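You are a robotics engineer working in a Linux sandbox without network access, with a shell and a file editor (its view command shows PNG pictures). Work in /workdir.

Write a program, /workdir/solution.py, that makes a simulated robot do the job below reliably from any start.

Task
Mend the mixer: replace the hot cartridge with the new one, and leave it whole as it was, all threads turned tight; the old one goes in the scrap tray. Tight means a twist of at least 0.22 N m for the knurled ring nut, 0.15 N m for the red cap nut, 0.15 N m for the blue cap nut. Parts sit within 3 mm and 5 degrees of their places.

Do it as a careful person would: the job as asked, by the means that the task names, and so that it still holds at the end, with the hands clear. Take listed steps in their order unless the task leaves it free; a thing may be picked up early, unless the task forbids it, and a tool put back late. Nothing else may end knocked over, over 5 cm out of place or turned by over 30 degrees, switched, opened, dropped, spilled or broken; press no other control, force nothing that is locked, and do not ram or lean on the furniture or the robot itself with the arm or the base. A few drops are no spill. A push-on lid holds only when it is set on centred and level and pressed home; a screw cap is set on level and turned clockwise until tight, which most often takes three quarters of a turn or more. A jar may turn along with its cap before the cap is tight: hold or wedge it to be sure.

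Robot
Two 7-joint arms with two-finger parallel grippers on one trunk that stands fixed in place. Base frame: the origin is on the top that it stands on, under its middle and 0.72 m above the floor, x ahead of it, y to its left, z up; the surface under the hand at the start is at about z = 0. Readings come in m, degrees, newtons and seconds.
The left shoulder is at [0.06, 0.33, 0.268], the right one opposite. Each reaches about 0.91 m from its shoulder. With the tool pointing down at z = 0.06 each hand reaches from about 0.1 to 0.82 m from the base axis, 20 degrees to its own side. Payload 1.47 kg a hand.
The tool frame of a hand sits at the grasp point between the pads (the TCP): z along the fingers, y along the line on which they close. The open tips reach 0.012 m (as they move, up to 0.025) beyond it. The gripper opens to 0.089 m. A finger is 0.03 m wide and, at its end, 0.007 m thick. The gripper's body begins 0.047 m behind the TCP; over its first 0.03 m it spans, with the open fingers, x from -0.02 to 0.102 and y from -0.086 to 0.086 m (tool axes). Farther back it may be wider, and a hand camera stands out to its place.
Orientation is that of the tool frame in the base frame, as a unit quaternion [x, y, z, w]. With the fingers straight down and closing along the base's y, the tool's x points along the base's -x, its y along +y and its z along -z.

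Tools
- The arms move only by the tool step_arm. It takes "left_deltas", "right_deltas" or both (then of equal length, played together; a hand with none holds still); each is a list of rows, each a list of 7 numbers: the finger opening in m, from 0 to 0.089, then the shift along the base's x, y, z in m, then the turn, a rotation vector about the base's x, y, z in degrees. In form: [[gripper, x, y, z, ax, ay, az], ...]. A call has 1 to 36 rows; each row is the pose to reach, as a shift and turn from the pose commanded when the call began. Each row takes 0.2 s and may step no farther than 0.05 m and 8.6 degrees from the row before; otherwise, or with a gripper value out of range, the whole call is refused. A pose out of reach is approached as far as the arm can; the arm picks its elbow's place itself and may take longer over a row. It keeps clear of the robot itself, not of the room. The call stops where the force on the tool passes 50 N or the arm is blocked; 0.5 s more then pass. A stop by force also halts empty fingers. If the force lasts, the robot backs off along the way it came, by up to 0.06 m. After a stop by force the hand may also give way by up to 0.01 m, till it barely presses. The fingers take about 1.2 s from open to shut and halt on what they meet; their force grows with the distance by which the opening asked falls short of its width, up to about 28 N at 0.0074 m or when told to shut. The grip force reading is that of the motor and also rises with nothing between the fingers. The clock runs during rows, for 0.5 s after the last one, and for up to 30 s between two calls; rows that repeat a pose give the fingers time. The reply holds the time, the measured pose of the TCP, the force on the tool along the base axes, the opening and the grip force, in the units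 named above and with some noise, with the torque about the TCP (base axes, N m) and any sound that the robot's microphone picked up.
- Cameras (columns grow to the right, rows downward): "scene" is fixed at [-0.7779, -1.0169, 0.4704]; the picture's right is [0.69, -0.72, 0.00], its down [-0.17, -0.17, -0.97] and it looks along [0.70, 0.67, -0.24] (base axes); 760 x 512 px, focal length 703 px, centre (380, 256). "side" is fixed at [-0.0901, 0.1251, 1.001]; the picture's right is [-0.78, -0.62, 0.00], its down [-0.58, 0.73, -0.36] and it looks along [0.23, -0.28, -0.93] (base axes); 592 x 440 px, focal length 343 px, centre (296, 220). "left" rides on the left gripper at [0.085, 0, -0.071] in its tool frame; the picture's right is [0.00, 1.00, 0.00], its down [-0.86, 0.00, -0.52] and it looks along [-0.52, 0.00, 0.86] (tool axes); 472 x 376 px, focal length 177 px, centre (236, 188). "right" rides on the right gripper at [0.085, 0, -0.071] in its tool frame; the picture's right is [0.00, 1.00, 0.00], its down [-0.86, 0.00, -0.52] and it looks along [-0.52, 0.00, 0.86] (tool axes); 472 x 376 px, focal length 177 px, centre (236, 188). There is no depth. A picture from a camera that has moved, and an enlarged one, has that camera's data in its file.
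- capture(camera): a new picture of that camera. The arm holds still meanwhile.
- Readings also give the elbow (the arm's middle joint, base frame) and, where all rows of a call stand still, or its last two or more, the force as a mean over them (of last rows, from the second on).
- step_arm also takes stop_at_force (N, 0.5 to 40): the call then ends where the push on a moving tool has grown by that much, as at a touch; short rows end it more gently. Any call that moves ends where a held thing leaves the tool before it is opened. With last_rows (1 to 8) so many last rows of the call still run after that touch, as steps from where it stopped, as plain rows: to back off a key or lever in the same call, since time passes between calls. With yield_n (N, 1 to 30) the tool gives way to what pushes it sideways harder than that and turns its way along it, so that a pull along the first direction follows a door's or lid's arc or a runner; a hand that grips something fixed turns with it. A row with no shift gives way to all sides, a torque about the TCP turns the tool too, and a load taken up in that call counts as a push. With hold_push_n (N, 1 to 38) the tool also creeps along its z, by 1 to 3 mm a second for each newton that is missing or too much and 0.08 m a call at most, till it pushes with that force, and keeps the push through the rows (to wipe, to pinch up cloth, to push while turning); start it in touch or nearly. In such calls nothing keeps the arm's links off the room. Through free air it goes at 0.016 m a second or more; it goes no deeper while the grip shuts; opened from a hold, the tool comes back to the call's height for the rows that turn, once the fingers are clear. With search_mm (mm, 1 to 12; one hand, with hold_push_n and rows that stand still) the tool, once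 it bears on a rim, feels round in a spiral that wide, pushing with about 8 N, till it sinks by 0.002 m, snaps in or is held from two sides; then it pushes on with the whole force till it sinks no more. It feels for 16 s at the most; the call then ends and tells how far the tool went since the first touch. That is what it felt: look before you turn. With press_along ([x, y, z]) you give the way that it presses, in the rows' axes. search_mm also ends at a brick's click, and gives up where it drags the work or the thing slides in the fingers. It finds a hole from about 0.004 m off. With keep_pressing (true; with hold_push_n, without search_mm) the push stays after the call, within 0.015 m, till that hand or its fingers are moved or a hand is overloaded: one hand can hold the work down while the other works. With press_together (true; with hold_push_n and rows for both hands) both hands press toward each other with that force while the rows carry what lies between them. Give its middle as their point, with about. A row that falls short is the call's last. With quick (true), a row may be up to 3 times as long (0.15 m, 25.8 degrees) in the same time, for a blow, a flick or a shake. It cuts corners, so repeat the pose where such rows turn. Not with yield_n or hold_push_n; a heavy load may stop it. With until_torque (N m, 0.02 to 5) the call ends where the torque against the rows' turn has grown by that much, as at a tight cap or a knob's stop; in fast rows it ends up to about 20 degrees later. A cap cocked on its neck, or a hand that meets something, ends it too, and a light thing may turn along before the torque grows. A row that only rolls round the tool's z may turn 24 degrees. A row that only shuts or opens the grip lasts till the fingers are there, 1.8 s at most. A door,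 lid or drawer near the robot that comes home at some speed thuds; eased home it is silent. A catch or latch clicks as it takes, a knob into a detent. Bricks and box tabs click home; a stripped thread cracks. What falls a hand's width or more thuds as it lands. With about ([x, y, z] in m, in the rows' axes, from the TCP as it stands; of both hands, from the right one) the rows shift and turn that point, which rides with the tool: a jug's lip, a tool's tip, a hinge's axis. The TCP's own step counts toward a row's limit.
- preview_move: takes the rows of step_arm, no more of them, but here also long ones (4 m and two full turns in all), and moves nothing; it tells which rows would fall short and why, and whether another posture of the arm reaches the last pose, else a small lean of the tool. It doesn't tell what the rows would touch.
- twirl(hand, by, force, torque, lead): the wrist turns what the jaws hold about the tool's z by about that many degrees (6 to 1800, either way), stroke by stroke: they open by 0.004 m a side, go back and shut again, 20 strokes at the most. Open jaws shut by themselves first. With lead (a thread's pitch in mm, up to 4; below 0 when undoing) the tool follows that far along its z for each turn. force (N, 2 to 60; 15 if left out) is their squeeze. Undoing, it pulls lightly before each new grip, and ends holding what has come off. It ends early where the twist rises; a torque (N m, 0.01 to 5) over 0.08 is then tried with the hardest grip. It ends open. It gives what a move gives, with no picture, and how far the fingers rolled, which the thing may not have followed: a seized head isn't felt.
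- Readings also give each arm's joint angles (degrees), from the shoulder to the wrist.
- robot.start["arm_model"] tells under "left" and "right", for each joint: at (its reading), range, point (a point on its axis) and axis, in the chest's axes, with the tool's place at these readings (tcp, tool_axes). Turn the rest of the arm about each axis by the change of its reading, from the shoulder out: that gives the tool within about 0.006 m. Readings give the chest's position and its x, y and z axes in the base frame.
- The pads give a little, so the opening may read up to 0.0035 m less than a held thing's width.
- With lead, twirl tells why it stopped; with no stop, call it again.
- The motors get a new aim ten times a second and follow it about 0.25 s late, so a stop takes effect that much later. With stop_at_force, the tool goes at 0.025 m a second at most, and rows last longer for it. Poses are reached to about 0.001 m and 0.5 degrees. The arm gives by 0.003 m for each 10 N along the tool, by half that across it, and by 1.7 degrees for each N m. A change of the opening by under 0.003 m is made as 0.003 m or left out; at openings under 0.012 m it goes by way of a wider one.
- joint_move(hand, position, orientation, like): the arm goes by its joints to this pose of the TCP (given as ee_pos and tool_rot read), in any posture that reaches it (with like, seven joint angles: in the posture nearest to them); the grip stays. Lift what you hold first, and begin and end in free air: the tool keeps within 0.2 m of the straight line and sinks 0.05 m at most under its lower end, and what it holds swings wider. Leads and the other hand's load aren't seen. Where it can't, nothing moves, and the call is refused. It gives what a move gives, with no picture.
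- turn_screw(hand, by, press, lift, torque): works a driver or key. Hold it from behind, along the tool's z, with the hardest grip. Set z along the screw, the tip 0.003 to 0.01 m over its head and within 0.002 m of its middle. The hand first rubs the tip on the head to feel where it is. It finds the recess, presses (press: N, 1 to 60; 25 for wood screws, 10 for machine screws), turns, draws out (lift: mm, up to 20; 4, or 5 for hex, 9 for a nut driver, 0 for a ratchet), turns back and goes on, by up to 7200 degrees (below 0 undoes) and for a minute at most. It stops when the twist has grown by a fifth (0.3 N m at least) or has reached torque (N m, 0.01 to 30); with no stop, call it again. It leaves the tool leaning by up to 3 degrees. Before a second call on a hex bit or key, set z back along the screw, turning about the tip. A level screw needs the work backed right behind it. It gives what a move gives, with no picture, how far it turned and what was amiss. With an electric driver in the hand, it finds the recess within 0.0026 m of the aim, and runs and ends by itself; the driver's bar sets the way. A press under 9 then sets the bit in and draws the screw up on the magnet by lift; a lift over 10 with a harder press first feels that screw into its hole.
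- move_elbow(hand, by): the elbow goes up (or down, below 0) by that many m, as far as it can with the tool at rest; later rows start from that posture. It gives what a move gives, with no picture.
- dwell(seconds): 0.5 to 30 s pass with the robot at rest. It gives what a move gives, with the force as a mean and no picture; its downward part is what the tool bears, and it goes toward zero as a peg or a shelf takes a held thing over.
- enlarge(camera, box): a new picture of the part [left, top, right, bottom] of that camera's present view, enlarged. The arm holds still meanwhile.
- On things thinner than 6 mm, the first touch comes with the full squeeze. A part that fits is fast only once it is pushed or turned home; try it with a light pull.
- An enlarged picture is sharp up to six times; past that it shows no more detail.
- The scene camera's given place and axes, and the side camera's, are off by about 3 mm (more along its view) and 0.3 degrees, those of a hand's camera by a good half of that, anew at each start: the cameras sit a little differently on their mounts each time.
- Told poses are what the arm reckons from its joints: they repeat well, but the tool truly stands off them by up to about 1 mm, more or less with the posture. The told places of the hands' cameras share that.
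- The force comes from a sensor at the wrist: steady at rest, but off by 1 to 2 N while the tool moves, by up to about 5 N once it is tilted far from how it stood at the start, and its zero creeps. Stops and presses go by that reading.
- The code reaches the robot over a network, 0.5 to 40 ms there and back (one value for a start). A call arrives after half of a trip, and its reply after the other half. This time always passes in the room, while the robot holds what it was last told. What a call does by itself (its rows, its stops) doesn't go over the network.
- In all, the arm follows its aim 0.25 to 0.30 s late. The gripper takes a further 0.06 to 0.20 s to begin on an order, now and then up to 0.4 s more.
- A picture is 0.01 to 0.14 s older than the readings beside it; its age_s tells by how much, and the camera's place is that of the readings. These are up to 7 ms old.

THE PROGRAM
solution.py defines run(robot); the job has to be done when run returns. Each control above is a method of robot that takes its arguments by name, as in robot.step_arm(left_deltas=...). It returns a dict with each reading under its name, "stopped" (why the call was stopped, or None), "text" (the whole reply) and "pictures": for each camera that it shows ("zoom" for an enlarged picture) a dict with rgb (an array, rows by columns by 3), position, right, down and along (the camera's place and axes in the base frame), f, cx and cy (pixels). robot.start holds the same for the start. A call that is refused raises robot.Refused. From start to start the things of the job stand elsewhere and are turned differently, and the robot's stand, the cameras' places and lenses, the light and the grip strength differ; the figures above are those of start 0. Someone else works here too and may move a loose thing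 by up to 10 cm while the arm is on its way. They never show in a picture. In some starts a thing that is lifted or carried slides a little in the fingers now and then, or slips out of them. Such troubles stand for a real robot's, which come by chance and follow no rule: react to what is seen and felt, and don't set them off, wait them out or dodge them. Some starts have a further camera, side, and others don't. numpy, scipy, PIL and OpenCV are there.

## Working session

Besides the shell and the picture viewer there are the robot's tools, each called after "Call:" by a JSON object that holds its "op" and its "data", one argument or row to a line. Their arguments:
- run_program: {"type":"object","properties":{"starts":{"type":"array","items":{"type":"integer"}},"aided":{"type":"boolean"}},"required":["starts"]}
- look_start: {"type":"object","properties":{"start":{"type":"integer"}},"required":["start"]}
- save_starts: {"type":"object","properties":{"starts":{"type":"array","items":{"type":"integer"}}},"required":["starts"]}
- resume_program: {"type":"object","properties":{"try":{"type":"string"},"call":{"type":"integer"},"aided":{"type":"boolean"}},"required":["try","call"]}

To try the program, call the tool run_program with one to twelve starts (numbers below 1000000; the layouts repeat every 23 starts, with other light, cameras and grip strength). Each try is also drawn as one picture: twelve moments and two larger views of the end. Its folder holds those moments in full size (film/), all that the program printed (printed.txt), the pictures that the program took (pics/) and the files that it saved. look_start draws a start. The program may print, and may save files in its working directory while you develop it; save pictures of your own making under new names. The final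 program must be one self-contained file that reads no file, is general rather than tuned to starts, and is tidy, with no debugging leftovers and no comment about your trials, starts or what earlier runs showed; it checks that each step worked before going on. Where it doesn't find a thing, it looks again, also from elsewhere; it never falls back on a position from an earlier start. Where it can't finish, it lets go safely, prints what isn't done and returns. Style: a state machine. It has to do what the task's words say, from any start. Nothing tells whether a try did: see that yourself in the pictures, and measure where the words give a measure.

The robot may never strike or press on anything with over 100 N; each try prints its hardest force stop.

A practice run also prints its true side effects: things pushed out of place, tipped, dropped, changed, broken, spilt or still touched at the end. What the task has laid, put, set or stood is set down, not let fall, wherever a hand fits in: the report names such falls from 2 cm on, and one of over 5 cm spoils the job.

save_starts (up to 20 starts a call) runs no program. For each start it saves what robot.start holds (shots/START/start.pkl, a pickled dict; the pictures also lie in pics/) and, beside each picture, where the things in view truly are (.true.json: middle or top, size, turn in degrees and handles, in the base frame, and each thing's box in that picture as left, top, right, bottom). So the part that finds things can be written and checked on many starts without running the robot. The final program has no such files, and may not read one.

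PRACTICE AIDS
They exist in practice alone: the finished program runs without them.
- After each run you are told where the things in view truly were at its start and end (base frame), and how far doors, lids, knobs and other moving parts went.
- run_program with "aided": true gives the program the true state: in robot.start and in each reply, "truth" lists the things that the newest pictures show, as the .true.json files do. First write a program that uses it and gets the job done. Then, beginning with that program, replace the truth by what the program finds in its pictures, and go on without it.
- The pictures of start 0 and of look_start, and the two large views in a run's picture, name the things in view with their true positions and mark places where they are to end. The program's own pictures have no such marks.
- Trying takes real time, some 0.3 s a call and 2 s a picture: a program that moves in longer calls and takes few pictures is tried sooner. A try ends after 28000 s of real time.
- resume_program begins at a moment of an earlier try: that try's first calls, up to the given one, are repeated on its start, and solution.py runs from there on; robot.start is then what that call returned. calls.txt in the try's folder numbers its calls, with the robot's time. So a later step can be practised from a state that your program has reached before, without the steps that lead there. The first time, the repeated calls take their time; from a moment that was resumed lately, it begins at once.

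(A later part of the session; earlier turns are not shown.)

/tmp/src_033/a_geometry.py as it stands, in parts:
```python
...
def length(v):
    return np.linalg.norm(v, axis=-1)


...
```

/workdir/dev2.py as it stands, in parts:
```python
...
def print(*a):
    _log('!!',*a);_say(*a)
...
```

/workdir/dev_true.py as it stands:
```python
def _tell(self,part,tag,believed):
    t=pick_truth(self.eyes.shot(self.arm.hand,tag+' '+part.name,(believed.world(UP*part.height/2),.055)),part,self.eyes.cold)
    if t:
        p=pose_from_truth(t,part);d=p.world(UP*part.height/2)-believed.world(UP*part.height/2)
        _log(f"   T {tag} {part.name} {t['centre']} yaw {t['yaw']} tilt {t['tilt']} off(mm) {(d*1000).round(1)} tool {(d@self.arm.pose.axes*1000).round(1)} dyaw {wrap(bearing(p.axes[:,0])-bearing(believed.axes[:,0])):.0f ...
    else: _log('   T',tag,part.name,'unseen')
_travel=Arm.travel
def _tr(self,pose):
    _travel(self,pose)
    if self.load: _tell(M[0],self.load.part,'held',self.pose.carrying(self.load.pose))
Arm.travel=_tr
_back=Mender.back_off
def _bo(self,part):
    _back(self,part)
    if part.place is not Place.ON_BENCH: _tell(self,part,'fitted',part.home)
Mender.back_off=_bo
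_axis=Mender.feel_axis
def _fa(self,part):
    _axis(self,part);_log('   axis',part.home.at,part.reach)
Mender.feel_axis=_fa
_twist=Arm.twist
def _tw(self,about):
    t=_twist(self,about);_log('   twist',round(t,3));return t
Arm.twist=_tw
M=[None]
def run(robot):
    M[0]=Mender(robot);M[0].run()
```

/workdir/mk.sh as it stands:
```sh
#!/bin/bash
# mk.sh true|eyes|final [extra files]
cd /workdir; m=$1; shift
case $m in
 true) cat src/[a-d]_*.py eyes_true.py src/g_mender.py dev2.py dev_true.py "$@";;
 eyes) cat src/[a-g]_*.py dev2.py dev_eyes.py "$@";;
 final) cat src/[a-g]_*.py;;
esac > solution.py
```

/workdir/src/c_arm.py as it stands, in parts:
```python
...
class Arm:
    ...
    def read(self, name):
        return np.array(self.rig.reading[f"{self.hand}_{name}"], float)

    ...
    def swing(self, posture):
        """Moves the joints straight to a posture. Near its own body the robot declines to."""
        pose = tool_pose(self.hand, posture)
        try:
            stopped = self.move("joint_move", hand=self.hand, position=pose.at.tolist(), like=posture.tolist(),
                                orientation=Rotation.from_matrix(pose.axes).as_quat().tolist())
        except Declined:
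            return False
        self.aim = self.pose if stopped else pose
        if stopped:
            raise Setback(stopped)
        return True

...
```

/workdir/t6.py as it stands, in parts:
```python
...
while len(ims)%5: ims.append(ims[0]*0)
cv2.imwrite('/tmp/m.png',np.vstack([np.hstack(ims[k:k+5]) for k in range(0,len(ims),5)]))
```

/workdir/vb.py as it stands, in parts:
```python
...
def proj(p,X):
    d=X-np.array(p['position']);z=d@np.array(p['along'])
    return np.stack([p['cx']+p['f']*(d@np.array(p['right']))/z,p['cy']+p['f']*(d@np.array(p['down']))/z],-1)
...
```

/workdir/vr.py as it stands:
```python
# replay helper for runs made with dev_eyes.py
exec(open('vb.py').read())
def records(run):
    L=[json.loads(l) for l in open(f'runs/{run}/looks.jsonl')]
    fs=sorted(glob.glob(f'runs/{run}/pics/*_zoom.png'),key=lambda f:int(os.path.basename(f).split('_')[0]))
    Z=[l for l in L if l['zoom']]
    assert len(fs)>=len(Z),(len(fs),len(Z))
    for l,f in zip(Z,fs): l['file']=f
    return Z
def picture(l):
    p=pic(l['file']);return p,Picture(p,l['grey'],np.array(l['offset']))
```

Call:
{"op": "run_program", "data": {
  "starts": [138,120,130,139,117,125],
  "aided": true
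}}

```text
start 138: the program ran to its end; ended at 1137 s after 582 calls; force stops 0; side effects: none; picture: runs/035_start138/film.png
truly, at the start (base frame, m): new cartridge middle [0.063, 0.123, 0.039], turned 151.0 degrees; chrome shroud middle [0.065, -0.075, 0.062], turned -90.0 degrees; tap lever middle [0.043, -0.075, 0.089], turned -90.0 degrees; chrome shroud middle [0.065, -0.225, 0.062], turned -90.0 degrees; tap lever middle [0.043, -0.225, 0.089], turned -90.0 degrees; red cap nut middle [0.065, -0.075, 0.106], turned -90.0 degrees; blue cap nut middle [0.065, -0.225, 0.106], turned -90.0 degrees; scrap top [0.235, -0.45, 0.004], turned -90.0 degrees; leaflet middle [0.388, -0.09, 0.133], turned -96.0 degrees; scrap tray middle [0.235, -0.45, 0.015], turned -90.0 degrees
truly, at the end (base frame, m): new cartridge middle [0.065, -0.075, 0.069], turned -43.0 degrees; chrome shroud middle [0.065, -0.076, 0.062], turned 174.0 degrees; tap lever middle [0.042, -0.075, 0.089], turned -91.0 degrees; chrome shroud middle [0.065, -0.225, 0.062], turned -90.0 degrees; tap lever middle [0.043, -0.225, 0.089], turned -90.0 degrees; red cap nut middle [0.065, -0.075, 0.106], turned 6.0 degrees; blue cap nut middle [0.065, -0.225, 0.106], turned -90.0 degrees; hot cartridge middle [0.238, -0.453, 0.014], turned -163.0 degrees; scrap top [0.235, -0.45, 0.004], turned -90.0 degrees
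LIFT_OFF: the shroud slipped from the fingers
SEAT: the new cartridge is not home in the valve
SEAT: the new cartridge is not home in the valve
SEAT: the new cartridge is not home in the valve
PICK_UP: the ring nut is not where it was seen
PICK_UP: the ring nut is not to be seen
The mixer is mended.

start 120: the program ran to its end; ended at 895 s after 405 calls; force stops 0; side effects: none; picture: runs/035_start120/film.png
truly, at the start (base frame, m): new cartridge middle [0.127, 0.038, 0.039], turned -157.0 degrees; chrome shroud middle [0.065, -0.075, 0.062], turned -90.0 degrees; tap lever middle [0.043, -0.075, 0.089], turned -90.0 degrees; chrome shroud middle [0.065, -0.225, 0.062], turned -90.0 degrees; tap lever middle [0.043, -0.225, 0.089], turned -90.0 degrees; red cap nut middle [0.065, -0.075, 0.106], turned -90.0 degrees; blue cap nut middle [0.065, -0.225, 0.106], turned -90.0 degrees; scrap top [0.235, -0.45, 0.004], turned -90.0 degrees; leaflet middle [0.372, -0.143, 0.133], turned -88.0 degrees; scrap tray middle [0.235, -0.45, 0.015], turned -90.0 degrees
truly, at the end (base frame, m): new cartridge middle [0.065, -0.075, 0.069], turned 33.0 degrees; chrome shroud middle [0.065, -0.076, 0.062], turned -59.0 degrees; tap lever middle [0.043, -0.075, 0.089], turned -90.0 degrees; chrome shroud middle [0.065, -0.225, 0.062], turned -90.0 degrees; tap lever middle [0.043, -0.225, 0.089], turned -90.0 degrees; red cap nut middle [0.065, -0.075, 0.106], turned 24.0 degrees; blue cap nut middle [0.065, -0.225, 0.106], turned -90.0 degrees; hot cartridge middle [0.237, -0.454, 0.014], turned -165.0 degrees; scrap top [0.235, -0.45, 0.004], turned -90.0 degrees
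SEAT: the new cartridge is not home in the valve
The mixer is mended.

start 130: the program ran to its end; ended at 803 s after 348 calls; force stops 0; side effects: none; picture: runs/035_start130/film.png
truly, at the start (base frame, m): new cartridge middle [0.168, 0.09, 0.039], turned 26.0 degrees; chrome shroud middle [0.065, -0.075, 0.062], turned -90.0 degrees; tap lever middle [0.043, -0.075, 0.089], turned -90.0 degrees; chrome shroud middle [0.065, -0.225, 0.062], turned -90.0 degrees; tap lever middle [0.043, -0.225, 0.089], turned -90.0 degrees; red cap nut middle [0.065, -0.075, 0.106], turned -90.0 degrees; blue cap nut middle [0.065, -0.225, 0.106], turned -90.0 degrees; scrap top [0.235, -0.45, 0.004], turned -90.0 degrees; leaflet middle [0.422, -0.043, 0.133], turned -73.0 degrees; scrap tray middle [0.235, -0.45, 0.015], turned -90.0 degrees
truly, at the end (base frame, m): new cartridge middle [0.065, -0.075, 0.069], turned -119.0 degrees; chrome shroud middle [0.065, -0.076, 0.062], turned -94.0 degrees; tap lever middle [0.042, -0.076, 0.089], turned -89.0 degrees; chrome shroud middle [0.065, -0.225, 0.062], turned -90.0 degrees; tap lever middle [0.043, -0.225, 0.089], turned -90.0 degrees; red cap nut middle [0.065, -0.075, 0.106], turned 23.0 degrees; blue cap nut middle [0.065, -0.225, 0.106], turned -90.0 degrees; hot cartridge middle [0.239, -0.454, 0.014], turned -165.0 degrees; scrap top [0.235, -0.45, 0.004], turned -90.0 degrees
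The mixer is mended.

start 139: the program ran to its end; ended at 844 s after 369 calls; force stops 0; side effects: none; picture: runs/035_start139/film.png
truly, at the start (base frame, m): new cartridge middle [0.082, -0.02, 0.047], turned 99.0 degrees; chrome shroud middle [0.065, -0.075, 0.062], turned -90.0 degrees; tap lever middle [0.043, -0.075, 0.089], turned -90.0 degrees; chrome shroud middle [0.065, -0.225, 0.062], turned -90.0 degrees; tap lever middle [0.043, -0.225, 0.089], turned -90.0 degrees; red cap nut middle [0.065, -0.075, 0.106], turned -90.0 degrees; blue cap nut middle [0.065, -0.225, 0.106], turned -90.0 degrees; scrap top [0.235, -0.45, 0.004], turned -90.0 degrees; leaflet middle [0.414, -0.081, 0.133], turned -73.0 degrees; scrap tray middle [0.235, -0.45, 0.015], turned -90.0 degrees
truly, at the end (base frame, m): new cartridge middle [0.065, -0.075, 0.069], turned -46.0 degrees; chrome shroud middle [0.065, -0.076, 0.062], turned -115.0 degrees; tap lever middle [0.043, -0.075, 0.089], turned -91.0 degrees; chrome shroud middle [0.065, -0.225, 0.062], turned -90.0 degrees; tap lever middle [0.043, -0.225, 0.089], turned -90.0 degrees; red cap nut middle [0.065, -0.075, 0.106], turned 4.0 degrees; blue cap nut middle [0.065, -0.225, 0.106], turned -90.0 degrees; hot cartridge middle [0.24, -0.452, 0.014], turned -164.0 degrees; scrap top [0.235, -0.45, 0.004], turned -90.0 degrees
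The mixer is mended.

start 117: the program ran to its end; ended at 1035 s after 455 calls; force stops 0; side effects: none; picture: runs/035_start117/film.png
truly, at the start (base frame, m): new cartridge middle [0.223, 0.264, 0.039], turned -115.0 degrees; chrome shroud middle [0.065, 0.225, 0.062], turned -90.0 degrees; tap lever middle [0.043, 0.225, 0.089], turned -90.0 degrees; chrome shroud middle [0.065, 0.075, 0.062], turned -90.0 degrees; tap lever middle [0.043, 0.075, 0.089], turned -90.0 degrees; red cap nut middle [0.065, 0.225, 0.106], turned -90.0 degrees; blue cap nut middle [0.065, 0.075, 0.106], turned -90.0 degrees; scrap top [0.235, -0.15, 0.004], turned -90.0 degrees; leaflet middle [0.38, 0.167, 0.133], turned -88.0 degrees; scrap tray middle [0.235, -0.15, 0.015], turned -90.0 degrees
truly, at the end (base frame, m): new cartridge middle [0.065, 0.225, 0.069], turned -119.0 degrees; chrome shroud middle [0.065, 0.226, 0.062], turned -94.0 degrees; tap lever middle [0.044, 0.224, 0.089], turned -89.0 degrees; chrome shroud middle [0.065, 0.075, 0.062], turned -90.0 degrees; tap lever middle [0.043, 0.075, 0.089], turned -90.0 degrees; red cap nut middle [0.065, 0.225, 0.106], turned 66.0 degrees; blue cap nut middle [0.065, 0.075, 0.106], turned -90.0 degrees; hot cartridge middle [0.241, -0.156, 0.014], turned -150.0 degrees; scrap top [0.235, -0.15, 0.004], turned -90.0 degrees; scrap tray middle [0.235, -0.15, 0.015], turned -90.0 degrees
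The mixer is mended.

start 125: the program ran to its end; ended at 1015 s after 448 calls; force stops 0; side effects: none; picture: runs/035_start125/film.png
truly, at the start (base frame, m): new cartridge middle [0.197, 0.255, 0.039], turned -117.0 degrees; chrome shroud middle [0.065, 0.225, 0.062], turned -90.0 degrees; tap lever middle [0.043, 0.225, 0.089], turned -90.0 degrees; chrome shroud middle [0.065, 0.075, 0.062], turned -90.0 degrees; tap lever middle [0.043, 0.075, 0.089], turned -90.0 degrees; red cap nut middle [0.065, 0.225, 0.106], turned -90.0 degrees; blue cap nut middle [0.065, 0.075, 0.106], turned -90.0 degrees; scrap top [0.235, -0.15, 0.004], turned -90.0 degrees; leaflet middle [0.361, 0.187, 0.133], turned -89.0 degrees
truly, at the end (base frame, m): new cartridge middle [0.065, 0.225, 0.069], turned 139.0 degrees; chrome shroud middle [0.065, 0.226, 0.062], turned -80.0 degrees; tap lever middle [0.043, 0.226, 0.089], turned -91.0 degrees; chrome shroud middle [0.065, 0.075, 0.062], turned -90.0 degrees; tap lever middle [0.043, 0.075, 0.089], turned -90.0 degrees; red cap nut middle [0.065, 0.225, 0.106], turned 43.0 degrees; blue cap nut middle [0.065, 0.075, 0.106], turned -90.0 degrees; hot cartridge middle [0.243, -0.159, 0.014], turned -150.0 degrees; scrap top [0.235, -0.15, 0.004], turned -90.0 degrees; scrap tray middle [0.235, -0.15, 0.015], turned -90.0 degrees
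The mixer is mended.
```

```bash
cd /workdir; cat > t8.py <<'E'
import re,glob,sys,numpy as np
for f in sorted(glob.glob(f'runs/{sys.argv[1]}*/log.txt')):
    for b in open(f).read().split('@ '):
        if not b.startswith(('fit new','seat','lift_off new','lift_off old')): continue
        R=[(np.array(eval(m[1])),np.array(eval(m[2]))) for m in re.finditer(r'step_3 . t=\S+ p=(\[.*?\]) F=(\[.*?\]) Mz=\S+ o=\S+ g=\S+ q=\[.*?\] +(?:\n|\[)',b)]
        if not R: continue
        P=np.array([r[0] for r in R]);F=np.array([r[1] for r in R]);ex=re.findall(r'press mode \d|pressed.*',b)
        print(f[14:17],b[:12],'d',((P[-1]-P[0])[:2]*1000).round(1),'z/F',' '.join('%.0f/%.0f'%(1000*p[2],x) for p,x in zip(P,F[:,2])),'Fxy',F[np.abs(F[:,2]).argmax(),:2],*ex)
E
python3 t8.py 035; awk '/@ seat/{n++} n==1' runs/035_start138/log.txt | head -20 | cut -c1-160
```

```text
117 lift_off old d [0.2 1. ] z/F 108/-8 109/-14 117/-14 123/-13 136/-0 155/-1 Fxy [0.3 4.3]
117 fit new cart d [-0.4  0.1] z/F 130/7 130/12 128/13 125/14 125/19 121/18 116/18 113/18 109/18 108/25 Fxy [-1.6 -3.5] press mode 0 pressed True dz -0.2
117 seat new car d [0.7 0.3] z/F 131/7 131/13 131/17 131/21 130/26 Fxy [-0.2 -5.8] pressed True dz -0.3
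120 lift_off old d [ 0.9 -0.2] z/F 105/-10 110/-12 120/-12 126/-7 133/-1 152/-1 Fxy [-0.8  2.2]
120 fit new cart d [ 0.8 -0.3] z/F 127/7 126/12 122/12 121/16 118/17 116/20 Fxy [1.2 1. ] press mode 2
120 seat new car d [ 0.3 -0.8] z/F 144/7 144/13 144/16 144/24 143/31 143/37 Fxy [1.5 3.3] pressed False dz 11.6
120 lift_off new d [ 0.6 -1.2] z/F 117/-9 120/-14 130/-1 152/-1 Fxy [-1.2  2.7]
120 fit new cart d [0.4 0.2] z/F 126/8 125/11 121/12 121/17 117/18 114/18 Fxy [1.6 0.6] press mode 2
120 seat new car d [-1.1  1.3] z/F 142/7 142/13 142/18 142/24 141/30 132/21 132/32 Fxy [-1.  6.] pressed True dz 0.1
125 lift_off old d [-0.2  0.3] z/F 108/-7 115/-9 120/-8 127/-5 134/-0 155/-1 Fxy [ 0.4 -2. ]
125 fit new cart d [-0.6 -0.2] z/F 131/5 130/11 128/13 125/13 125/19 121/18 117/18 Fxy [-1.7 -4. ] press mode 2
125 seat new car d [ 0.2 -0.1] z/F 140/6 140/10 140/13 140/18 135/17 132/18 132/25 132/30 Fxy [ 0.4 -4.3] pressed True dz 0.8
130 lift_off old d [ 0.2 -1.4] z/F 105/-9 110/-11 115/-12 121/-11 130/-0 152/-0 Fxy [-0.9  1.7]
130 fit new cart d [0.1 0.3] z/F 127/8 126/12 122/10 121/17 117/16 114/16 109/16 105/17 102/18 102/24 152/0 Fxy [2.  2.9] press mode 0 pressed True dz -3.2
130 seat new car d [-0.2  0.1] z/F 133/8 133/15 133/22 133/28 Fxy [-1.   5.5] pressed True dz 0.8
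138 lift_off old d [ 0.2 -0.2] z/F 105/-11 107/-16 114/-16 126/-11 132/-1 152/-1 Fxy [-1.3 -3.9]
138 fit new cart d [0.1 0. ] z/F 127/8 127/12 123/13 122/17 118/18 116/19 Fxy [ 1.  -0.4] press mode 2
138 seat new car d [-1.  -1.6] z/F 147/6 147/13 146/16 146/23 143/25 143/32 142/38 Fxy [-1.4  4.3] pressed False dz 10.1
138 lift_off new d [-0.2 -4.1] z/F 115/-10 116/-17 122/-18 138/-1 Fxy [-2.2  1.9]
138 fit new cart d [ 0.2 -0.3] z/F 127/7 127/14 124/13 121/14 119/20 116/20 Fxy [0.6 1.8] press mode 2
138 seat new car d [-1.2 -0.7] z/F 144/7 143/13 143/19 143/24 143/29 142/36 142/43 Fxy [-5.1  2.9] pressed False dz 10.0
138 lift_off new d [ 0.2 -4.7] z/F 115/-11 118/-17 129/-17 139/4 Fxy [-0.9  1.7]
138 fit new cart d [0.8 0.2] z/F 127/8 126/13 123/13 121/15 119/20 115/19 Fxy [1.3 2.1] press mode 2
138 seat new car d [-0.7 -1.4] z/F 144/7 143/14 143/17 143/23 143/29 143/36 Fxy [-1.8  2.5] pressed False dz 10.6
138 lift_off new d [ 0.2 -0.2] z/F 116/-10 117/-17 121/-18 136/-1 152/-1 Fxy [-2.9  1.5]
138 fit new cart d [ 0.8 -0.4] z/F 127/7 126/13 124/13 121/15 119/19 116/19 Fxy [1.6 2.2] press mode 2
138 seat new car d [-0.8  2. ] z/F 144/6 144/12 144/17 143/23 143/29 133/19 132/28 Fxy [-0.7  2. ] pressed True dz 0.5
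139 lift_off old d [ 0.2 -0.4] z/F 105/-10 106/-16 114/-14 120/-14 127/-10 135/-0 152/-0 Fxy [-0.7 -4.4]
139 fit new cart d [ 0.4 -0.3] z/F 127/7 126/12 123/13 122/17 119/19 115/19 111/19 107/18 104/21 101/24 101/33 152/1 Fxy [0.3 4.5] press mode 0 pressed True dz -3.6
139 seat new car d [0.1 0.1] z/F 133/8 133/16 132/23 132/29 Fxy [-0.3  5.2] pressed True dz 0.6
@ seat new cartridge call 239 t=536.4 cpu=36
  #240 joint l t=537.3 p=[0.0655, -0.0749, 0.1725] F=[-0.6, 0.2, -0.1] Mz=0.02 o=0.0163 g=0.0 q=[86, -8, 4, 136, 1, 52, 36]   
  #241 step_1 l t=538.5 p=[0.0654, -0.0751, 0.1726] F=[-0.5, 0.2, -0.8] Mz=0.01 o=0.0 g=22.4 q=[86, -8, 4, 136, 0, 53, 36]   
  #242 step_12 l t=540.7 p=[0.0657, -0.0755, 0.147] F=[0.1, 0.3, 0.0] Mz=0.02 o=0.0 g=22.4 q=[85, -6, 4, 138, 0, 48, 36] {'stop_a': 4} stopped in row 9 (left ha
  #243 step_6 l t=541.8 p=[0.0656, -0.0756, 0.147] F=[-0.2, 0.1, -0.3] Mz=0.02 o=0.0 g=22.4 q=[85, -6, 4, 138, 0, 48, 36] {'stop_a': 4} stopped in row 3 (left h
  #244 step_3 l t=542.9 p=[0.0656, -0.0755, 0.1468] F=[-0.3, 0.3, 5.9] Mz=0.01 o=0.0 g=22.3 q=[85, -6, 4, 138, 0, 48, 36]   
  #245 step_3 l t=544.1 p=[0.0655, -0.0769, 0.1466] F=[-0.2, 1.6, 12.7] Mz=0.02 o=0.0 g=22.5 q=[85, -6, 4, 138, 0, 48, 36]   
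  #246 step_3 l t=545.3 p=[0.0658, -0.0783, 0.1463] F=[-0.5, -0.6, 16.1] Mz=0.02 o=0.0 g=22.0 q=[85, -6, 4, 138, 0, 47, 36]   
  #247 step_3 l t=546.5 p=[0.0658, -0.0782, 0.1462] F=[-0.6, -0.2, 22.6] Mz=0.03 o=0.0 g=22.0 q=[85, -6, 4, 138, 0, 46, 36]   
  #248 step_3 l t=547.7 p=[0.0656, -0.0771, 0.1432] F=[-0.3, 0.0, 25.0] Mz=0.03 o=0.0 g=22.0 q=[85, -6, 5, 139, 0, 46, 36]   
  #249 step_3 l t=548.9 p=[0.0652, -0.0771, 0.1429] F=[-0.6, 2.8, 31.9] Mz=0.07 o=0.0 g=21.6 q=[85, -6, 5, 139, 0, 45, 36]   
  #250 step_3 l t=550.1 p=[0.0646, -0.0771, 0.1425] F=[-1.4, 4.3, 38.4] Mz=0.1 o=0.0 g=21.5 q=[85, -6, 5, 139, 0, 45, 37]   
  #251 step_2 l t=551.1 p=[0.0647, -0.0767, 0.1424] F=[-0.4, 0.1, -0.5] Mz=0.03 o=0.0 g=22.4 q=[84, -6, 5, 140, 0, 45, 36]   
   pressed False dz 10.1
  #252 step_2 l t=552.0 p=[0.0656, -0.0753, 0.1734] F=[0.1, 0.2, -0.6] Mz=0.02 o=0.0 g=22.4 q=[84, -8, 5, 136, 1, 53, 35]   
  #253 step_1 l t=553.2 p=[0.0655, -0.075, 0.1721] F=[-0.2, 0.4, -0.8] Mz=0.02 o=0.0167 g=0.0 q=[84, -8, 5, 136, 1, 52, 35]   
!! SEAT: the new cartridge is not home in the valve
@ recover new cartridge call 253 t=553.2 cpu=36
  #254 step_1 l t=554.4 p=[0.0655, -0.0748, 0.1729] F=[-0.4, 0.3, -0.8] Mz=0.02 o=0.034 g=0.1 q=[84, -8, 5, 136, 1, 53, 35]   
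@ lift_off new cartridge call 254 t=554.4 cpu=36
```

```bash
cd /workdir && cat > t9.py <<'E'
exec(open('vr.py').read())
up,inv=[],[]
for run in sorted(glob.glob('runs/03[0245]_*')):
    run=run[5:]
    try: Z=records(run)
    except Exception: continue
    for l in Z:
        if l['tag'] not in('locate lever','still_there lever') or not l['truth']: continue
        p=pic(l['file'])
        if p['position'][2]>.25: continue
        d=np.array(p['along'])+np.array(p['right'])*(236-p['cx'])/p['f']+np.array(p['down'])*(188-p['cy'])/p['f'];e=np.array(p['position']);c=e+d*(.009-e[2])/d[2]
        ts=[t for t in l['truth'] if t['name']=='tap lever' and t['centre'][2]<.04 and length((c-t['centre'])[:2])<.04]
        if not ts: continue
        uv=proj(p,c).astype(int);k=int(.032*p['f']/length(e-c))
        im=cv2.resize(np.pad(p['rgb'],((200,200),(200,200),(0,0)))[uv[1]+200-k:uv[1]+200+k,uv[0]+200-k:uv[0]+200+k,::-1].copy(),(215,215),interpolation=cv2.INTER_CUBIC)
        cv2.putText(im,f"{run[1:3]}.{run[9:]} t{ts[0]['tilt']} {l['tag'][:3]}",(2,12),0,.45,(0,255,255),1)
        (inv if ts[0]['tilt']>150 else up).append((run,im)) if not 20<ts[0]['tilt']<150 else print(run,ts[0]['tilt'])
print(len(up),len(inv),{r for r,_ in inv})
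rs={r for r,_ in inv};ims=[i for _,i in inv][:6];ims+=[ims[0]*0]*(6-len(ims));ims+=([i for r,i in up if r in rs]+[i for r,i in up[::7]])[:12]
cv2.imwrite('/tmp/m.png',np.vstack([np.hstack(ims[k:k+6]) for k in range(0,18,6)]))
E
python3 t9.py
```

```text
75 1 {'032_start93'}
```

View /tmp/m.png

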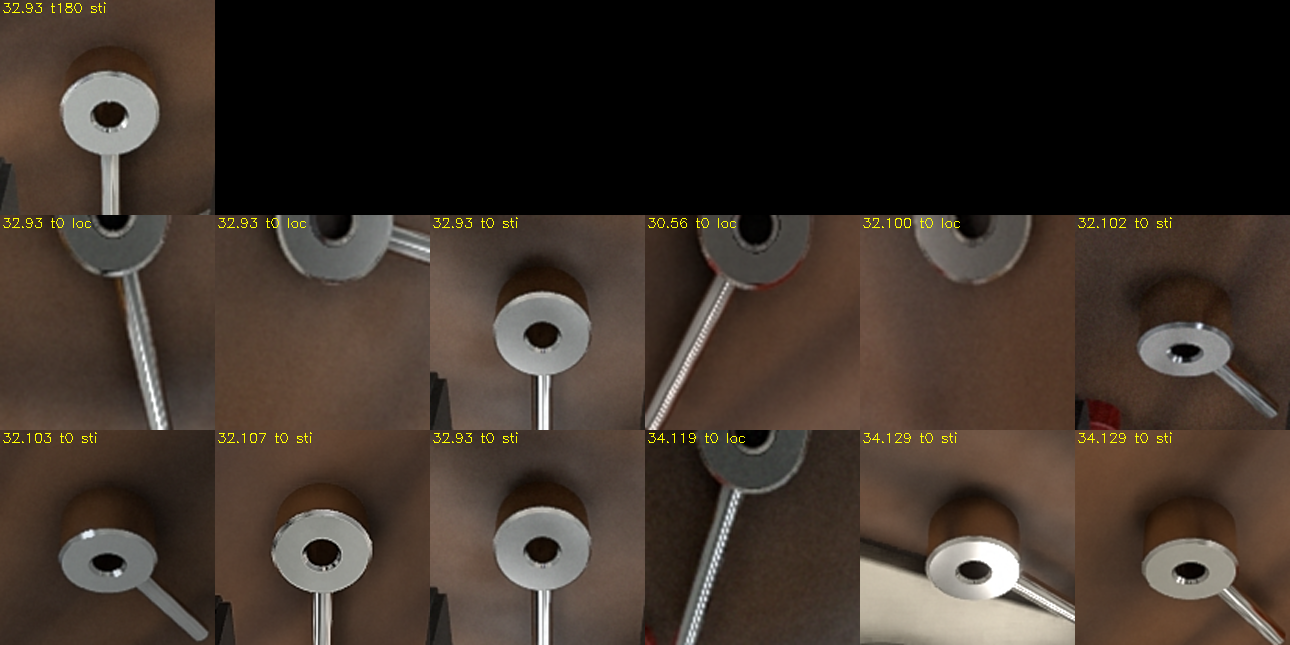

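```bash
cd /workdir && cat dev_drop.py && ./mk.sh eyes dev_drop.py
```

```text
# dev only: lets parts fall on purpose, to practise the recovery
_RNG=[None];_PLAN={}
def _due(arm):
    if not arm.load: return None
    if _RNG[0] is None: _RNG[0]=np.random.default_rng(int(arm.rig.robot.start['pictures']['scene']['rgb'].sum()))
    key=id(arm.load) if _PLAN.get('part') is not arm.load.part or _PLAN.get('load') is not arm.load else None
    if key: _PLAN.update(part=arm.load.part,load=arm.load,left=int(_RNG[0].integers(0,3)) if _RNG[0].random()<P_DROP else 99)
    _PLAN['left']-=1
    return _RNG[0].uniform(.1,.9) if _PLAN['left']==-1 else None
def _drop(arm,pose,share,stride):
    poses=arm.line(arm.aim,pose,stride);k=int(len(poses)*share);load=arm.load
    _log(f'!! DROP {load.part.name} at {poses[k].at} stride {stride}')
    poses=(poses+poses[-1:]*4)[:k+4];arm.load=None
    arm.play([(p,0 if i<k else load.width+.02) for i,p in enumerate(poses)]);arm.set_grip(0);arm.load=load;arm.aim=arm.pose
    raise Slipped(f'the {load.part.name} slipped from the fingers')
_go=Arm.go;_swing=Arm.swing
def _g(self,pose,stride=.025):
    s=_due(self)
    if s: _drop(self,pose,s,stride)
    return _go(self,pose,stride)
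def _s(self,posture):
    s=_due(self)
    if s: _drop(self,tool_pose(self.hand,posture),s,.04)
    return _swing(self,posture)
Arm.go=_g;Arm.swing=_s
P_DROP=.25
```

Call:
{"op": "run_program", "data": {
  "starts": [140,142,143,144,147,152,154,156],
  "aided": true
}}

```text
start 140: the program ran to its end; ended at 857 s after 448 calls; force stops 0; side effects: none; picture: runs/036_start140/film.png
truly, at the start (base frame, m): new cartridge middle [0.223, 0.264, 0.039], turned -115.0 degrees; chrome shroud middle [0.065, 0.225, 0.062], turned -90.0 degrees; tap lever middle [0.043, 0.225, 0.089], turned -90.0 degrees; chrome shroud middle [0.065, 0.075, 0.062], turned -90.0 degrees; tap lever middle [0.043, 0.075, 0.089], turned -90.0 degrees; red cap nut middle [0.065, 0.225, 0.106], turned -90.0 degrees; blue cap nut middle [0.065, 0.075, 0.106], turned -90.0 degrees; scrap top [0.235, -0.15, 0.004], turned -90.0 degrees; leaflet middle [0.38, 0.167, 0.133], turned -88.0 degrees; scrap tray middle [0.235, -0.15, 0.015], turned -90.0 degrees
truly, at the end (base frame, m): new cartridge middle [0.287, 0.249, 0.036], turned -109.0 degrees; chrome shroud middle [0.36, -0.14, 0.018], turned -122.0 degrees; tap lever middle [0.408, -0.062, 0.009], turned -146.0 degrees; chrome shroud middle [0.065, 0.075, 0.062], turned -90.0 degrees; tap lever middle [0.043, 0.075, 0.089], turned -90.0 degrees; knurled ring nut middle [0.24, -0.32, 0.013], turned -79.0 degrees; red cap nut middle [0.151, 0.104, 0.008], turned 159.0 degrees; blue cap nut middle [0.065, 0.075, 0.106], turned -90.0 degrees; hot cartridge middle [0.24, -0.151, 0.014], turned -151.0 degrees; scrap top [0.235, -0.15, 0.004], turned -90.0 degrees; leaflet middle [0.38, 0.167, 0.133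], turned -88.0 degrees
SET_DOWN: the red cap nut slipped from the fingers
LIFT_OFF: the ring nut slipped from the fingers
LIFT_OFF: the ring nut slipped from the fingers
FIT: the new cartridge slipped from the fingers
SEARCH: the new cartridge is nowhere to be seen
Not done: fit the new cartridge, which is lost from sight.
Not done: fit the ring nut, which is on the bench.
Not done: fit the shroud, which is on the bench.
Not done: fit the lever, which is on the bench.
Not done: straighten the lever, which is on the bench.
Not done: fit the red cap nut, which is on the bench.
Not done: straighten the lever, which is on the bench.

start 142: the program ran to its end; ended at 1497 s after 926 calls; force stops 0; side effects: none; picture: runs/036_start142/film.png
truly, at the start (base frame, m): new cartridge middle [0.382, 0.403, 0.039], turned -113.0 degrees; chrome shroud middle [0.065, 0.225, 0.062], turned -90.0 degrees; tap lever middle [0.043, 0.225, 0.089], turned -90.0 degrees; chrome shroud middle [0.065, 0.075, 0.062], turned -90.0 degrees; tap lever middle [0.043, 0.075, 0.089], turned -90.0 degrees; red cap nut middle [0.065, 0.225, 0.106], turned -90.0 degrees; blue cap nut middle [0.065, 0.075, 0.106], turned -90.0 degrees; scrap top [0.235, -0.15, 0.004], turned -90.0 degrees; leaflet middle [0.424, 0.103, 0.133], turned -91.0 degrees; scrap tray middle [0.235, -0.15, 0.015], turned -90.0 degrees
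truly, at the end (base frame, m): new cartridge middle [0.065, 0.225, 0.069], turned 107.0 degrees; chrome shroud middle [0.305, -0.07, 0.023], turned 173.0 degrees; tap lever middle [0.182, 0.308, 0.009], turned -56.0 degrees; chrome shroud middle [0.065, 0.075, 0.062], turned -90.0 degrees; tap lever middle [0.043, 0.075, 0.089], turned -90.0 degrees; knurled ring nut middle [0.065, 0.225, 0.058], turned 42.0 degrees; red cap nut middle [0.22, 0.242, 0.008], turned 80.0 degrees; blue cap nut middle [0.065, 0.075, 0.106], turned -88.0 degrees; hot cartridge middle [0.241, -0.152, 0.014], turned -151.0 degrees; scrap top [0.235, -0.151, 0.004], turned -90.0 degrees; leaflet middle [0.424, 0.103, 0.133], turned -91.0 degrees
SET_DOWN: the shroud slipped from the fingers
LIFT_OFF: the ring nut slipped from the fingers
PICK_UP: the new cartridge slipped from the fingers
SET_DOWN: the new cartridge slipped from the fingers
PICK_UP: the new cartridge slipped from the fingers
PICK_UP: the shroud is not to be seen
PICK_UP: the shroud is not to be seen
PICK_UP: the fingers did not close on the shroud
PICK_UP: the fingers did not close on the shroud
PICK_UP: the fingers did not close on the shroud
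PICK_UP: the shroud is not to be seen
PICK_UP: the shroud is not to be seen
MAKE_ROOM: neither hand gets at the shroud
PICK_UP: the shroud is not where it was seen
PICK_UP: the fingers did not close on the shroud
MAKE_ROOM: neither hand gets at the shroud
MAKE_ROOM: neither hand gets at the shroud
PICK_UP: the shroud is not to be seen
PICK_UP: the shroud is not where it was seen
PICK_UP: the shroud is not to be seen
PICK_UP: the shroud is not to be seen
MAKE_ROOM: neither hand gets at the shroud
Not done: fit the shroud, which is lost from sight.
Not done: fit the lever, which is on the bench.
Not done: straighten the lever, which is on the bench.
Not done: fit the red cap nut, which is on the bench.
Not done: straighten the lever, which is on the bench.

start 143: the program ran to its end; ended at 1338 s after 890 calls; force stops 0; side effects: none; picture: runs/036_start143/film.png
truly, at the start (base frame, m): new cartridge middle [0.127, 0.038, 0.039], turned -157.0 degrees; chrome shroud middle [0.065, -0.075, 0.062], turned -90.0 degrees; tap lever middle [0.043, -0.075, 0.089], turned -90.0 degrees; chrome shroud middle [0.065, -0.225, 0.062], turned -90.0 degrees; tap lever middle [0.043, -0.225, 0.089], turned -90.0 degrees; red cap nut middle [0.065, -0.075, 0.106], turned -90.0 degrees; blue cap nut middle [0.065, -0.225, 0.106], turned -90.0 degrees; scrap top [0.235, -0.45, 0.004], turned -90.0 degrees; leaflet middle [0.372, -0.143, 0.133], turned -88.0 degrees; scrap tray middle [0.235, -0.45, 0.015], turned -90.0 degrees
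truly, at the end (base frame, m): new cartridge middle [0.065, -0.075, 0.069], turned 4.0 degrees; chrome shroud middle [0.259, -0.024, 0.028], turned -108.0 degrees; tap lever middle [0.179, -0.082, 0.009], turned 110.0 degrees; chrome shroud middle [0.065, -0.225, 0.062], turned -90.0 degrees; tap lever middle [0.043, -0.225, 0.089], turned -90.0 degrees; knurled ring nut middle [0.065, -0.075, 0.058], turned 80.0 degrees; red cap nut middle [0.227, -0.164, 0.008], turned 123.0 degrees; blue cap nut middle [0.065, -0.225, 0.106], turned -90.0 degrees; hot cartridge middle [0.24, -0.443, 0.014], turned 164.0 degrees; scrap top [0.235, -0.45, 0.004], turned -90.0 degrees; leaflet middle [0.372, -0.143, 0.133], turned -88.0 degrees; scrap tray middle [0.235, -0.45, 0.015], turned -90.0 degrees
SET_DOWN: the lever slipped from the fingers
SET_DOWN: the shroud slipped from the fingers
LIFT_OFF: the old cartridge slipped from the fingers
LIFT_OFF: the fingers met something on their way to the old cartridge
LIFT_OFF: the fingers met something on their way to the old cartridge
LIFT_OFF: the fingers met something on their way to the old cartridge
LIFT_OFF: the fingers met something on their way to the old cartridge
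LIFT_OFF: the fingers did not close on the old cartridge
FIT: the new cartridge slipped from the fingers
PICK_UP: the fingers did not close on the new cartridge
PICK_UP: the fingers did not close on the new cartridge
PICK_UP: the new cartridge slipped from the fingers
PICK_UP: the new cartridge is not where it was seen
PICK_UP: the shroud is not where it was seen
PICK_UP: the shroud is not where it was seen
PICK_UP: the fingers did not close on the shroud
PICK_UP: the shroud is not to be seen
PICK_UP: the shroud is not where it was seen
PICK_UP: the fingers did not close on the shroud
PICK_UP: the shroud is not to be seen
PICK_UP: the shroud is not to be seen
PICK_UP: the fingers did not close on the shroud
PICK_UP: the fingers did not close on the shroud
PICK_UP: the shroud is not to be seen
MAKE_ROOM: neither hand gets at the shroud
PICK_UP: the shroud is not to be seen
PICK_UP: the shroud is not to be seen
PICK_UP: the shroud is not to be seen
PICK_UP: the shroud is not to be seen
PICK_UP: the shroud is not where it was seen
Not done: fit the shroud, which is on the bench.
Not done: fit the lever, which is on the bench.
Not done: straighten the lever, which is on the bench.
Not done: fit the red cap nut, which is on the bench.
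Not done: straighten the lever, which is on the bench.

start 144: the program ran to its end; ended at 1686 s after 1043 calls; force stops 0; side effects: none; picture: runs/036_start144/film.png
truly, at the start (base frame, m): new cartridge middle [0.119, 0.111, 0.047], turned 164.0 degrees; chrome shroud middle [0.065, 0.225, 0.062], turned -90.0 degrees; tap lever middle [0.043, 0.225, 0.089], turned -90.0 degrees; chrome shroud middle [0.065, 0.075, 0.062], turned -90.0 degrees; tap lever middle [0.043, 0.075, 0.089], turned -90.0 degrees; red cap nut middle [0.065, 0.225, 0.106], turned -90.0 degrees; blue cap nut middle [0.065, 0.075, 0.106], turned -90.0 degrees; scrap top [0.235, -0.15, 0.004], turned -90.0 degrees; leaflet middle [0.386, 0.257, 0.133], turned -102.0 degrees; scrap tray middle [0.235, -0.15, 0.015], turned -90.0 degrees
truly, at the end (base frame, m): new cartridge middle [0.065, 0.225, 0.069], turned 19.0 degrees; chrome shroud middle [0.501, -0.154, 0.018], turned -150.0 degrees; tap lever middle [0.323, 0.013, 0.009], turned -127.0 degrees; chrome shroud middle [0.065, 0.075, 0.062], turned -90.0 degrees; tap lever middle [0.043, 0.075, 0.089], turned -90.0 degrees; knurled ring nut middle [0.065, 0.225, 0.058], turned 136.0 degrees; red cap nut middle [0.186, 0.284, 0.011], turned 95.0 degrees; blue cap nut middle [0.065, 0.075, 0.106], turned -90.0 degrees; hot cartridge middle [0.242, -0.152, 0.014], turned -150.0 degrees; scrap top [0.235, -0.15, 0.004], turned -90.0 degrees; leaflet middle [0.386, 0.257, 0.133], turned -102.0 degrees
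SET_DOWN: the red cap nut slipped from the fingers
LIFT_OFF: the lever slipped from the fingers
SET_DOWN: the shroud slipped from the fingers
FIT: the new cartridge slipped from the fingers
PICK_UP: the new cartridge slipped from the fingers
SET_DOWN: the new cartridge slipped from the fingers
FIT: the new cartridge slipped from the fingers
SEAT: the new cartridge is not home in the valve
SET_DOWN: the right hand did not get where it was sent
SET_DOWN: the right hand did not get where it was sent
SET_DOWN: the right hand did not get where it was sent
SET_DOWN: the right hand did not get where it was sent
SET_DOWN: the right hand did not get where it was sent
PICK_UP: the fingers met something on their way to the new cartridge
FIT: the ring nut slipped from the fingers
SET_DOWN: the right hand did not get where it was sent
PICK_UP: the ring nut slipped from the fingers
FIT: the ring nut slipped from the fingers
SET_DOWN: the ring nut slipped from the fingers
PICK_UP: the shroud is not to be seen
PICK_UP: the fingers did not close on the shroud
PICK_UP: the shroud is not to be seen
PICK_UP: the fingers did not close on the shroud
PICK_UP: the fingers did not close on the shroud
PICK_UP: the shroud is not to be seen
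PICK_UP: the shroud is not where it was seen
PICK_UP: the fingers did not close on the shroud
PICK_UP: the fingers did not close on the shroud
PICK_UP: the shroud is not to be seen
PICK_UP: the shroud is not to be seen
PICK_UP: the shroud is not to be seen
PICK_UP: the shroud is not to be seen
PICK_UP: the shroud is not to be seen
PICK_UP: the shroud is not where it was seen
PICK_UP: the right arm finds no clear way
PICK_UP: the right arm finds no clear way
Not done: fit the shroud, which is on the bench.
Not done: fit the lever, which is on the bench.
Not done: straighten the lever, which is on the bench.
Not done: fit the red cap nut, which is on the bench.
Not done: straighten the lever, which is on the bench.

start 147: the simulator could not run this start; take another

start 152: the program ran to its end; ended at 1145 s after 704 calls; force stops 0; side effects: none; picture: runs/036_start152/film.png
truly, at the start (base frame, m): new cartridge middle [0.113, 0.124, 0.047], turned 97.0 degrees; chrome shroud middle [0.065, 0.225, 0.062], turned -90.0 degrees; tap lever middle [0.043, 0.225, 0.089], turned -90.0 degrees; chrome shroud middle [0.065, 0.075, 0.062], turned -90.0 degrees; tap lever middle [0.043, 0.075, 0.089], turned -90.0 degrees; red cap nut middle [0.065, 0.225, 0.106], turned -90.0 degrees; blue cap nut middle [0.065, 0.075, 0.106], turned -90.0 degrees; scrap top [0.235, -0.15, 0.004], turned -90.0 degrees; leaflet middle [0.412, 0.115, 0.133], turned -88.0 degrees; scrap tray middle [0.235, -0.15, 0.015], turned -90.0 degrees
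truly, at the end (base frame, m): new cartridge middle [0.065, 0.225, 0.069], turned 13.0 degrees; chrome shroud middle [0.258, 0.236, 0.023], turned -79.0 degrees; tap lever middle [0.335, 0.417, 0.009], turned 140.0 degrees; chrome shroud middle [0.065, 0.075, 0.062], turned -90.0 degrees; tap lever middle [0.043, 0.075, 0.089], turned -90.0 degrees; knurled ring nut middle [0.065, 0.225, 0.058], turned 121.0 degrees; red cap nut middle [0.193, 0.301, 0.008], turned 50.0 degrees; blue cap nut middle [0.065, 0.075, 0.106], turned -90.0 degrees; hot cartridge middle [0.241, -0.152, 0.014], turned -150.0 degrees; scrap top [0.235, -0.15, 0.004], turned -90.0 degrees; leaflet middle [0.412, 0.115, 0.133], turned -88.0 degrees
SET_DOWN: the ring nut slipped from the fingers
FIT: the shroud slipped from the fingers
LIFT_OFF: the fingers did not close on the shroud
PICK_UP: the shroud is not to be seen
PICK_UP: the shroud is not where it was seen
PICK_UP: the shroud is not where it was seen
PICK_UP: the shroud is not where it was seen
PICK_UP: the shroud is not to be seen
PICK_UP: the shroud is not to be seen
PICK_UP: the shroud is not to be seen
PICK_UP: the shroud is not to be seen
PICK_UP: the shroud is not where it was seen
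PICK_UP: the shroud is not to be seen
PICK_UP: the shroud is not where it was seen
PICK_UP: the shroud is not where it was seen
PICK_UP: the shroud is not to be seen
PICK_UP: the shroud is not to be seen
PICK_UP: the shroud is not to be seen
Not done: fit the shroud, which is lost from sight.
Not done: fit the lever, which is on the bench.
Not done: straighten the lever, which is on the bench.
Not done: fit the red cap nut, which is on the bench.
Not done: straighten the lever, which is on the bench.

start 154: the program crashed; ended at 524 s after 250 calls; force stops 0; side effects: mx worn is still touched; picture: runs/036_start154/film.png
truly, at the start (base frame, m): new cartridge middle [0.256, 0.426, 0.045], turned -5.0 degrees; chrome shroud middle [0.065, 0.225, 0.062], turned -90.0 degrees; tap lever middle [0.043, 0.225, 0.089], turned -90.0 degrees; chrome shroud middle [0.065, 0.075, 0.062], turned -90.0 degrees; tap lever middle [0.043, 0.075, 0.089], turned -90.0 degrees; red cap nut middle [0.065, 0.225, 0.106], turned -90.0 degrees; blue cap nut middle [0.065, 0.075, 0.106], turned -90.0 degrees; scrap top [0.235, -0.15, 0.004], turned -90.0 degrees; leaflet middle [0.433, 0.159, 0.133], turned -77.0 degrees; scrap tray middle [0.235, -0.15, 0.015], turned -90.0 degrees
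truly, at the end (base frame, m): new cartridge middle [0.256, 0.426, 0.045], turned -5.0 degrees; chrome shroud middle [0.38, -0.159, 0.018], turned -138.0 degrees; tap lever middle [0.182, 0.335, 0.009], turned -131.0 degrees; chrome shroud middle [0.065, 0.075, 0.062], turned -90.0 degrees; tap lever middle [0.043, 0.075, 0.089], turned -90.0 degrees; knurled ring nut middle [0.28, 0.0, 0.013], turned 77.0 degrees; red cap nut middle [0.201, 0.239, 0.008], turned 78.0 degrees; blue cap nut middle [0.065, 0.075, 0.106], turned -90.0 degrees; hot cartridge middle [0.167, -0.118, 0.217], turned -19.0 degrees; scrap top [0.235, -0.15, 0.004], turned -90.0 degrees; scrap tray middle [0.235, -0.15, 0.015], turned -90.0 degrees; leaflet middle [0.433, 0.159, 0.133], turned -77.0 degrees
SCRAP: the old cartridge slipped from the fingers
PICK_UP: step_arm was refused: 0.098 is not a number from 0 to 0.089
Traceback (most recent call last):
  File "solution.py", line 2186, in run
    M[0]=Mender(robot);M[0].run()
                       ~~~~~~~~^^
  File "solution.py", line 1422, in run
    state = getattr(self, state.name.lower())()
  File "solution.py", line 2136, in g
    return f(self)
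  File "solution.py", line 1576, in scrap
    side = arm.load.pose.inverse().axes[:, 0] * (1, 1, 0)
           ^^^^^^^^^^^^^
AttributeError: 'NoneType' object has no attribute 'pose'

start 156: the program ran to its end; ended at 254 s after 137 calls; force stops 0; side effects: none; picture: runs/036_start156/film.png
truly, at the start (base frame, m): new cartridge middle [0.172, 0.378, 0.01], turned -88.0 degrees; chrome shroud middle [0.065, 0.225, 0.062], turned -90.0 degrees; tap lever middle [0.043, 0.225, 0.089], turned -90.0 degrees; chrome shroud middle [0.065, 0.075, 0.062], turned -90.0 degrees; tap lever middle [0.043, 0.075, 0.089], turned -90.0 degrees; red cap nut middle [0.065, 0.225, 0.106], turned -90.0 degrees; blue cap nut middle [0.065, 0.075, 0.106], turned -90.0 degrees; scrap top [0.235, -0.15, 0.004], turned -90.0 degrees; leaflet middle [0.389, 0.265, 0.133], turned -103.0 degrees; scrap tray middle [0.235, -0.15, 0.015], turned -90.0 degrees
truly, at the end (base frame, m): new cartridge middle [0.172, 0.378, 0.01], turned -88.0 degrees; chrome shroud middle [0.065, 0.225, 0.062], turned -90.0 degrees; tap lever middle [0.043, 0.225, 0.089], turned -90.0 degrees; chrome shroud middle [0.065, 0.075, 0.062], turned -90.0 degrees; tap lever middle [0.043, 0.075, 0.089], turned -90.0 degrees; red cap nut middle [0.065, 0.225, 0.106], turned -90.0 degrees; blue cap nut middle [0.065, 0.075, 0.106], turned -90.0 degrees; scrap top [0.235, -0.15, 0.004], turned -90.0 degrees; leaflet middle [0.389, 0.265, 0.133], turned -103.0 degrees
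MAKE_ROOM: neither hand gets at the new cartridge
MAKE_ROOM: neither hand gets at the new cartridge
MAKE_ROOM: neither hand gets at the new cartridge
MAKE_ROOM: neither hand gets at the new cartridge
MAKE_ROOM: neither hand gets at the new cartridge
MAKE_ROOM: neither hand gets at the new cartridge
MAKE_ROOM: neither hand gets at the new cartridge
MAKE_ROOM: neither hand gets at the new cartridge
MAKE_ROOM: neither hand gets at the new cartridge
MAKE_ROOM: neither hand gets at the new cartridge
MAKE_ROOM: neither hand gets at the new cartridge
MAKE_ROOM: neither hand gets at the new cartridge
MAKE_ROOM: neither hand gets at the new cartridge
MAKE_ROOM: neither hand gets at the new cartridge
MAKE_ROOM: neither hand gets at the new cartridge
MAKE_ROOM: neither hand gets at the new cartridge
MAKE_ROOM: neither hand gets at the new cartridge
Not done: stand ready the new cartridge, which is lost from sight.
Not done: feel for the red cap nut, which is screwed on the valve.
Not done: take off the red cap nut, which is screwed on the valve.
Not done: take off the lever, which is on the valve.
Not done: take off the shroud, which is on the valve.
Not done: take off the ring nut, which is screwed on the valve.
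Not done: scrap the old cartridge, which is on the valve.
Not done: fit the new cartridge, which is lost from sight.
Not done: fit the ring nut, which is screwed on the valve.
Not done: fit the shroud, which is on the valve.
Not done: fit the lever, which is on the valve.
Not done: straighten the lever, which is on the valve.
Not done: fit the red cap nut, which is screwed on the valve.
Not done: straighten the lever, which is on the valve.
```

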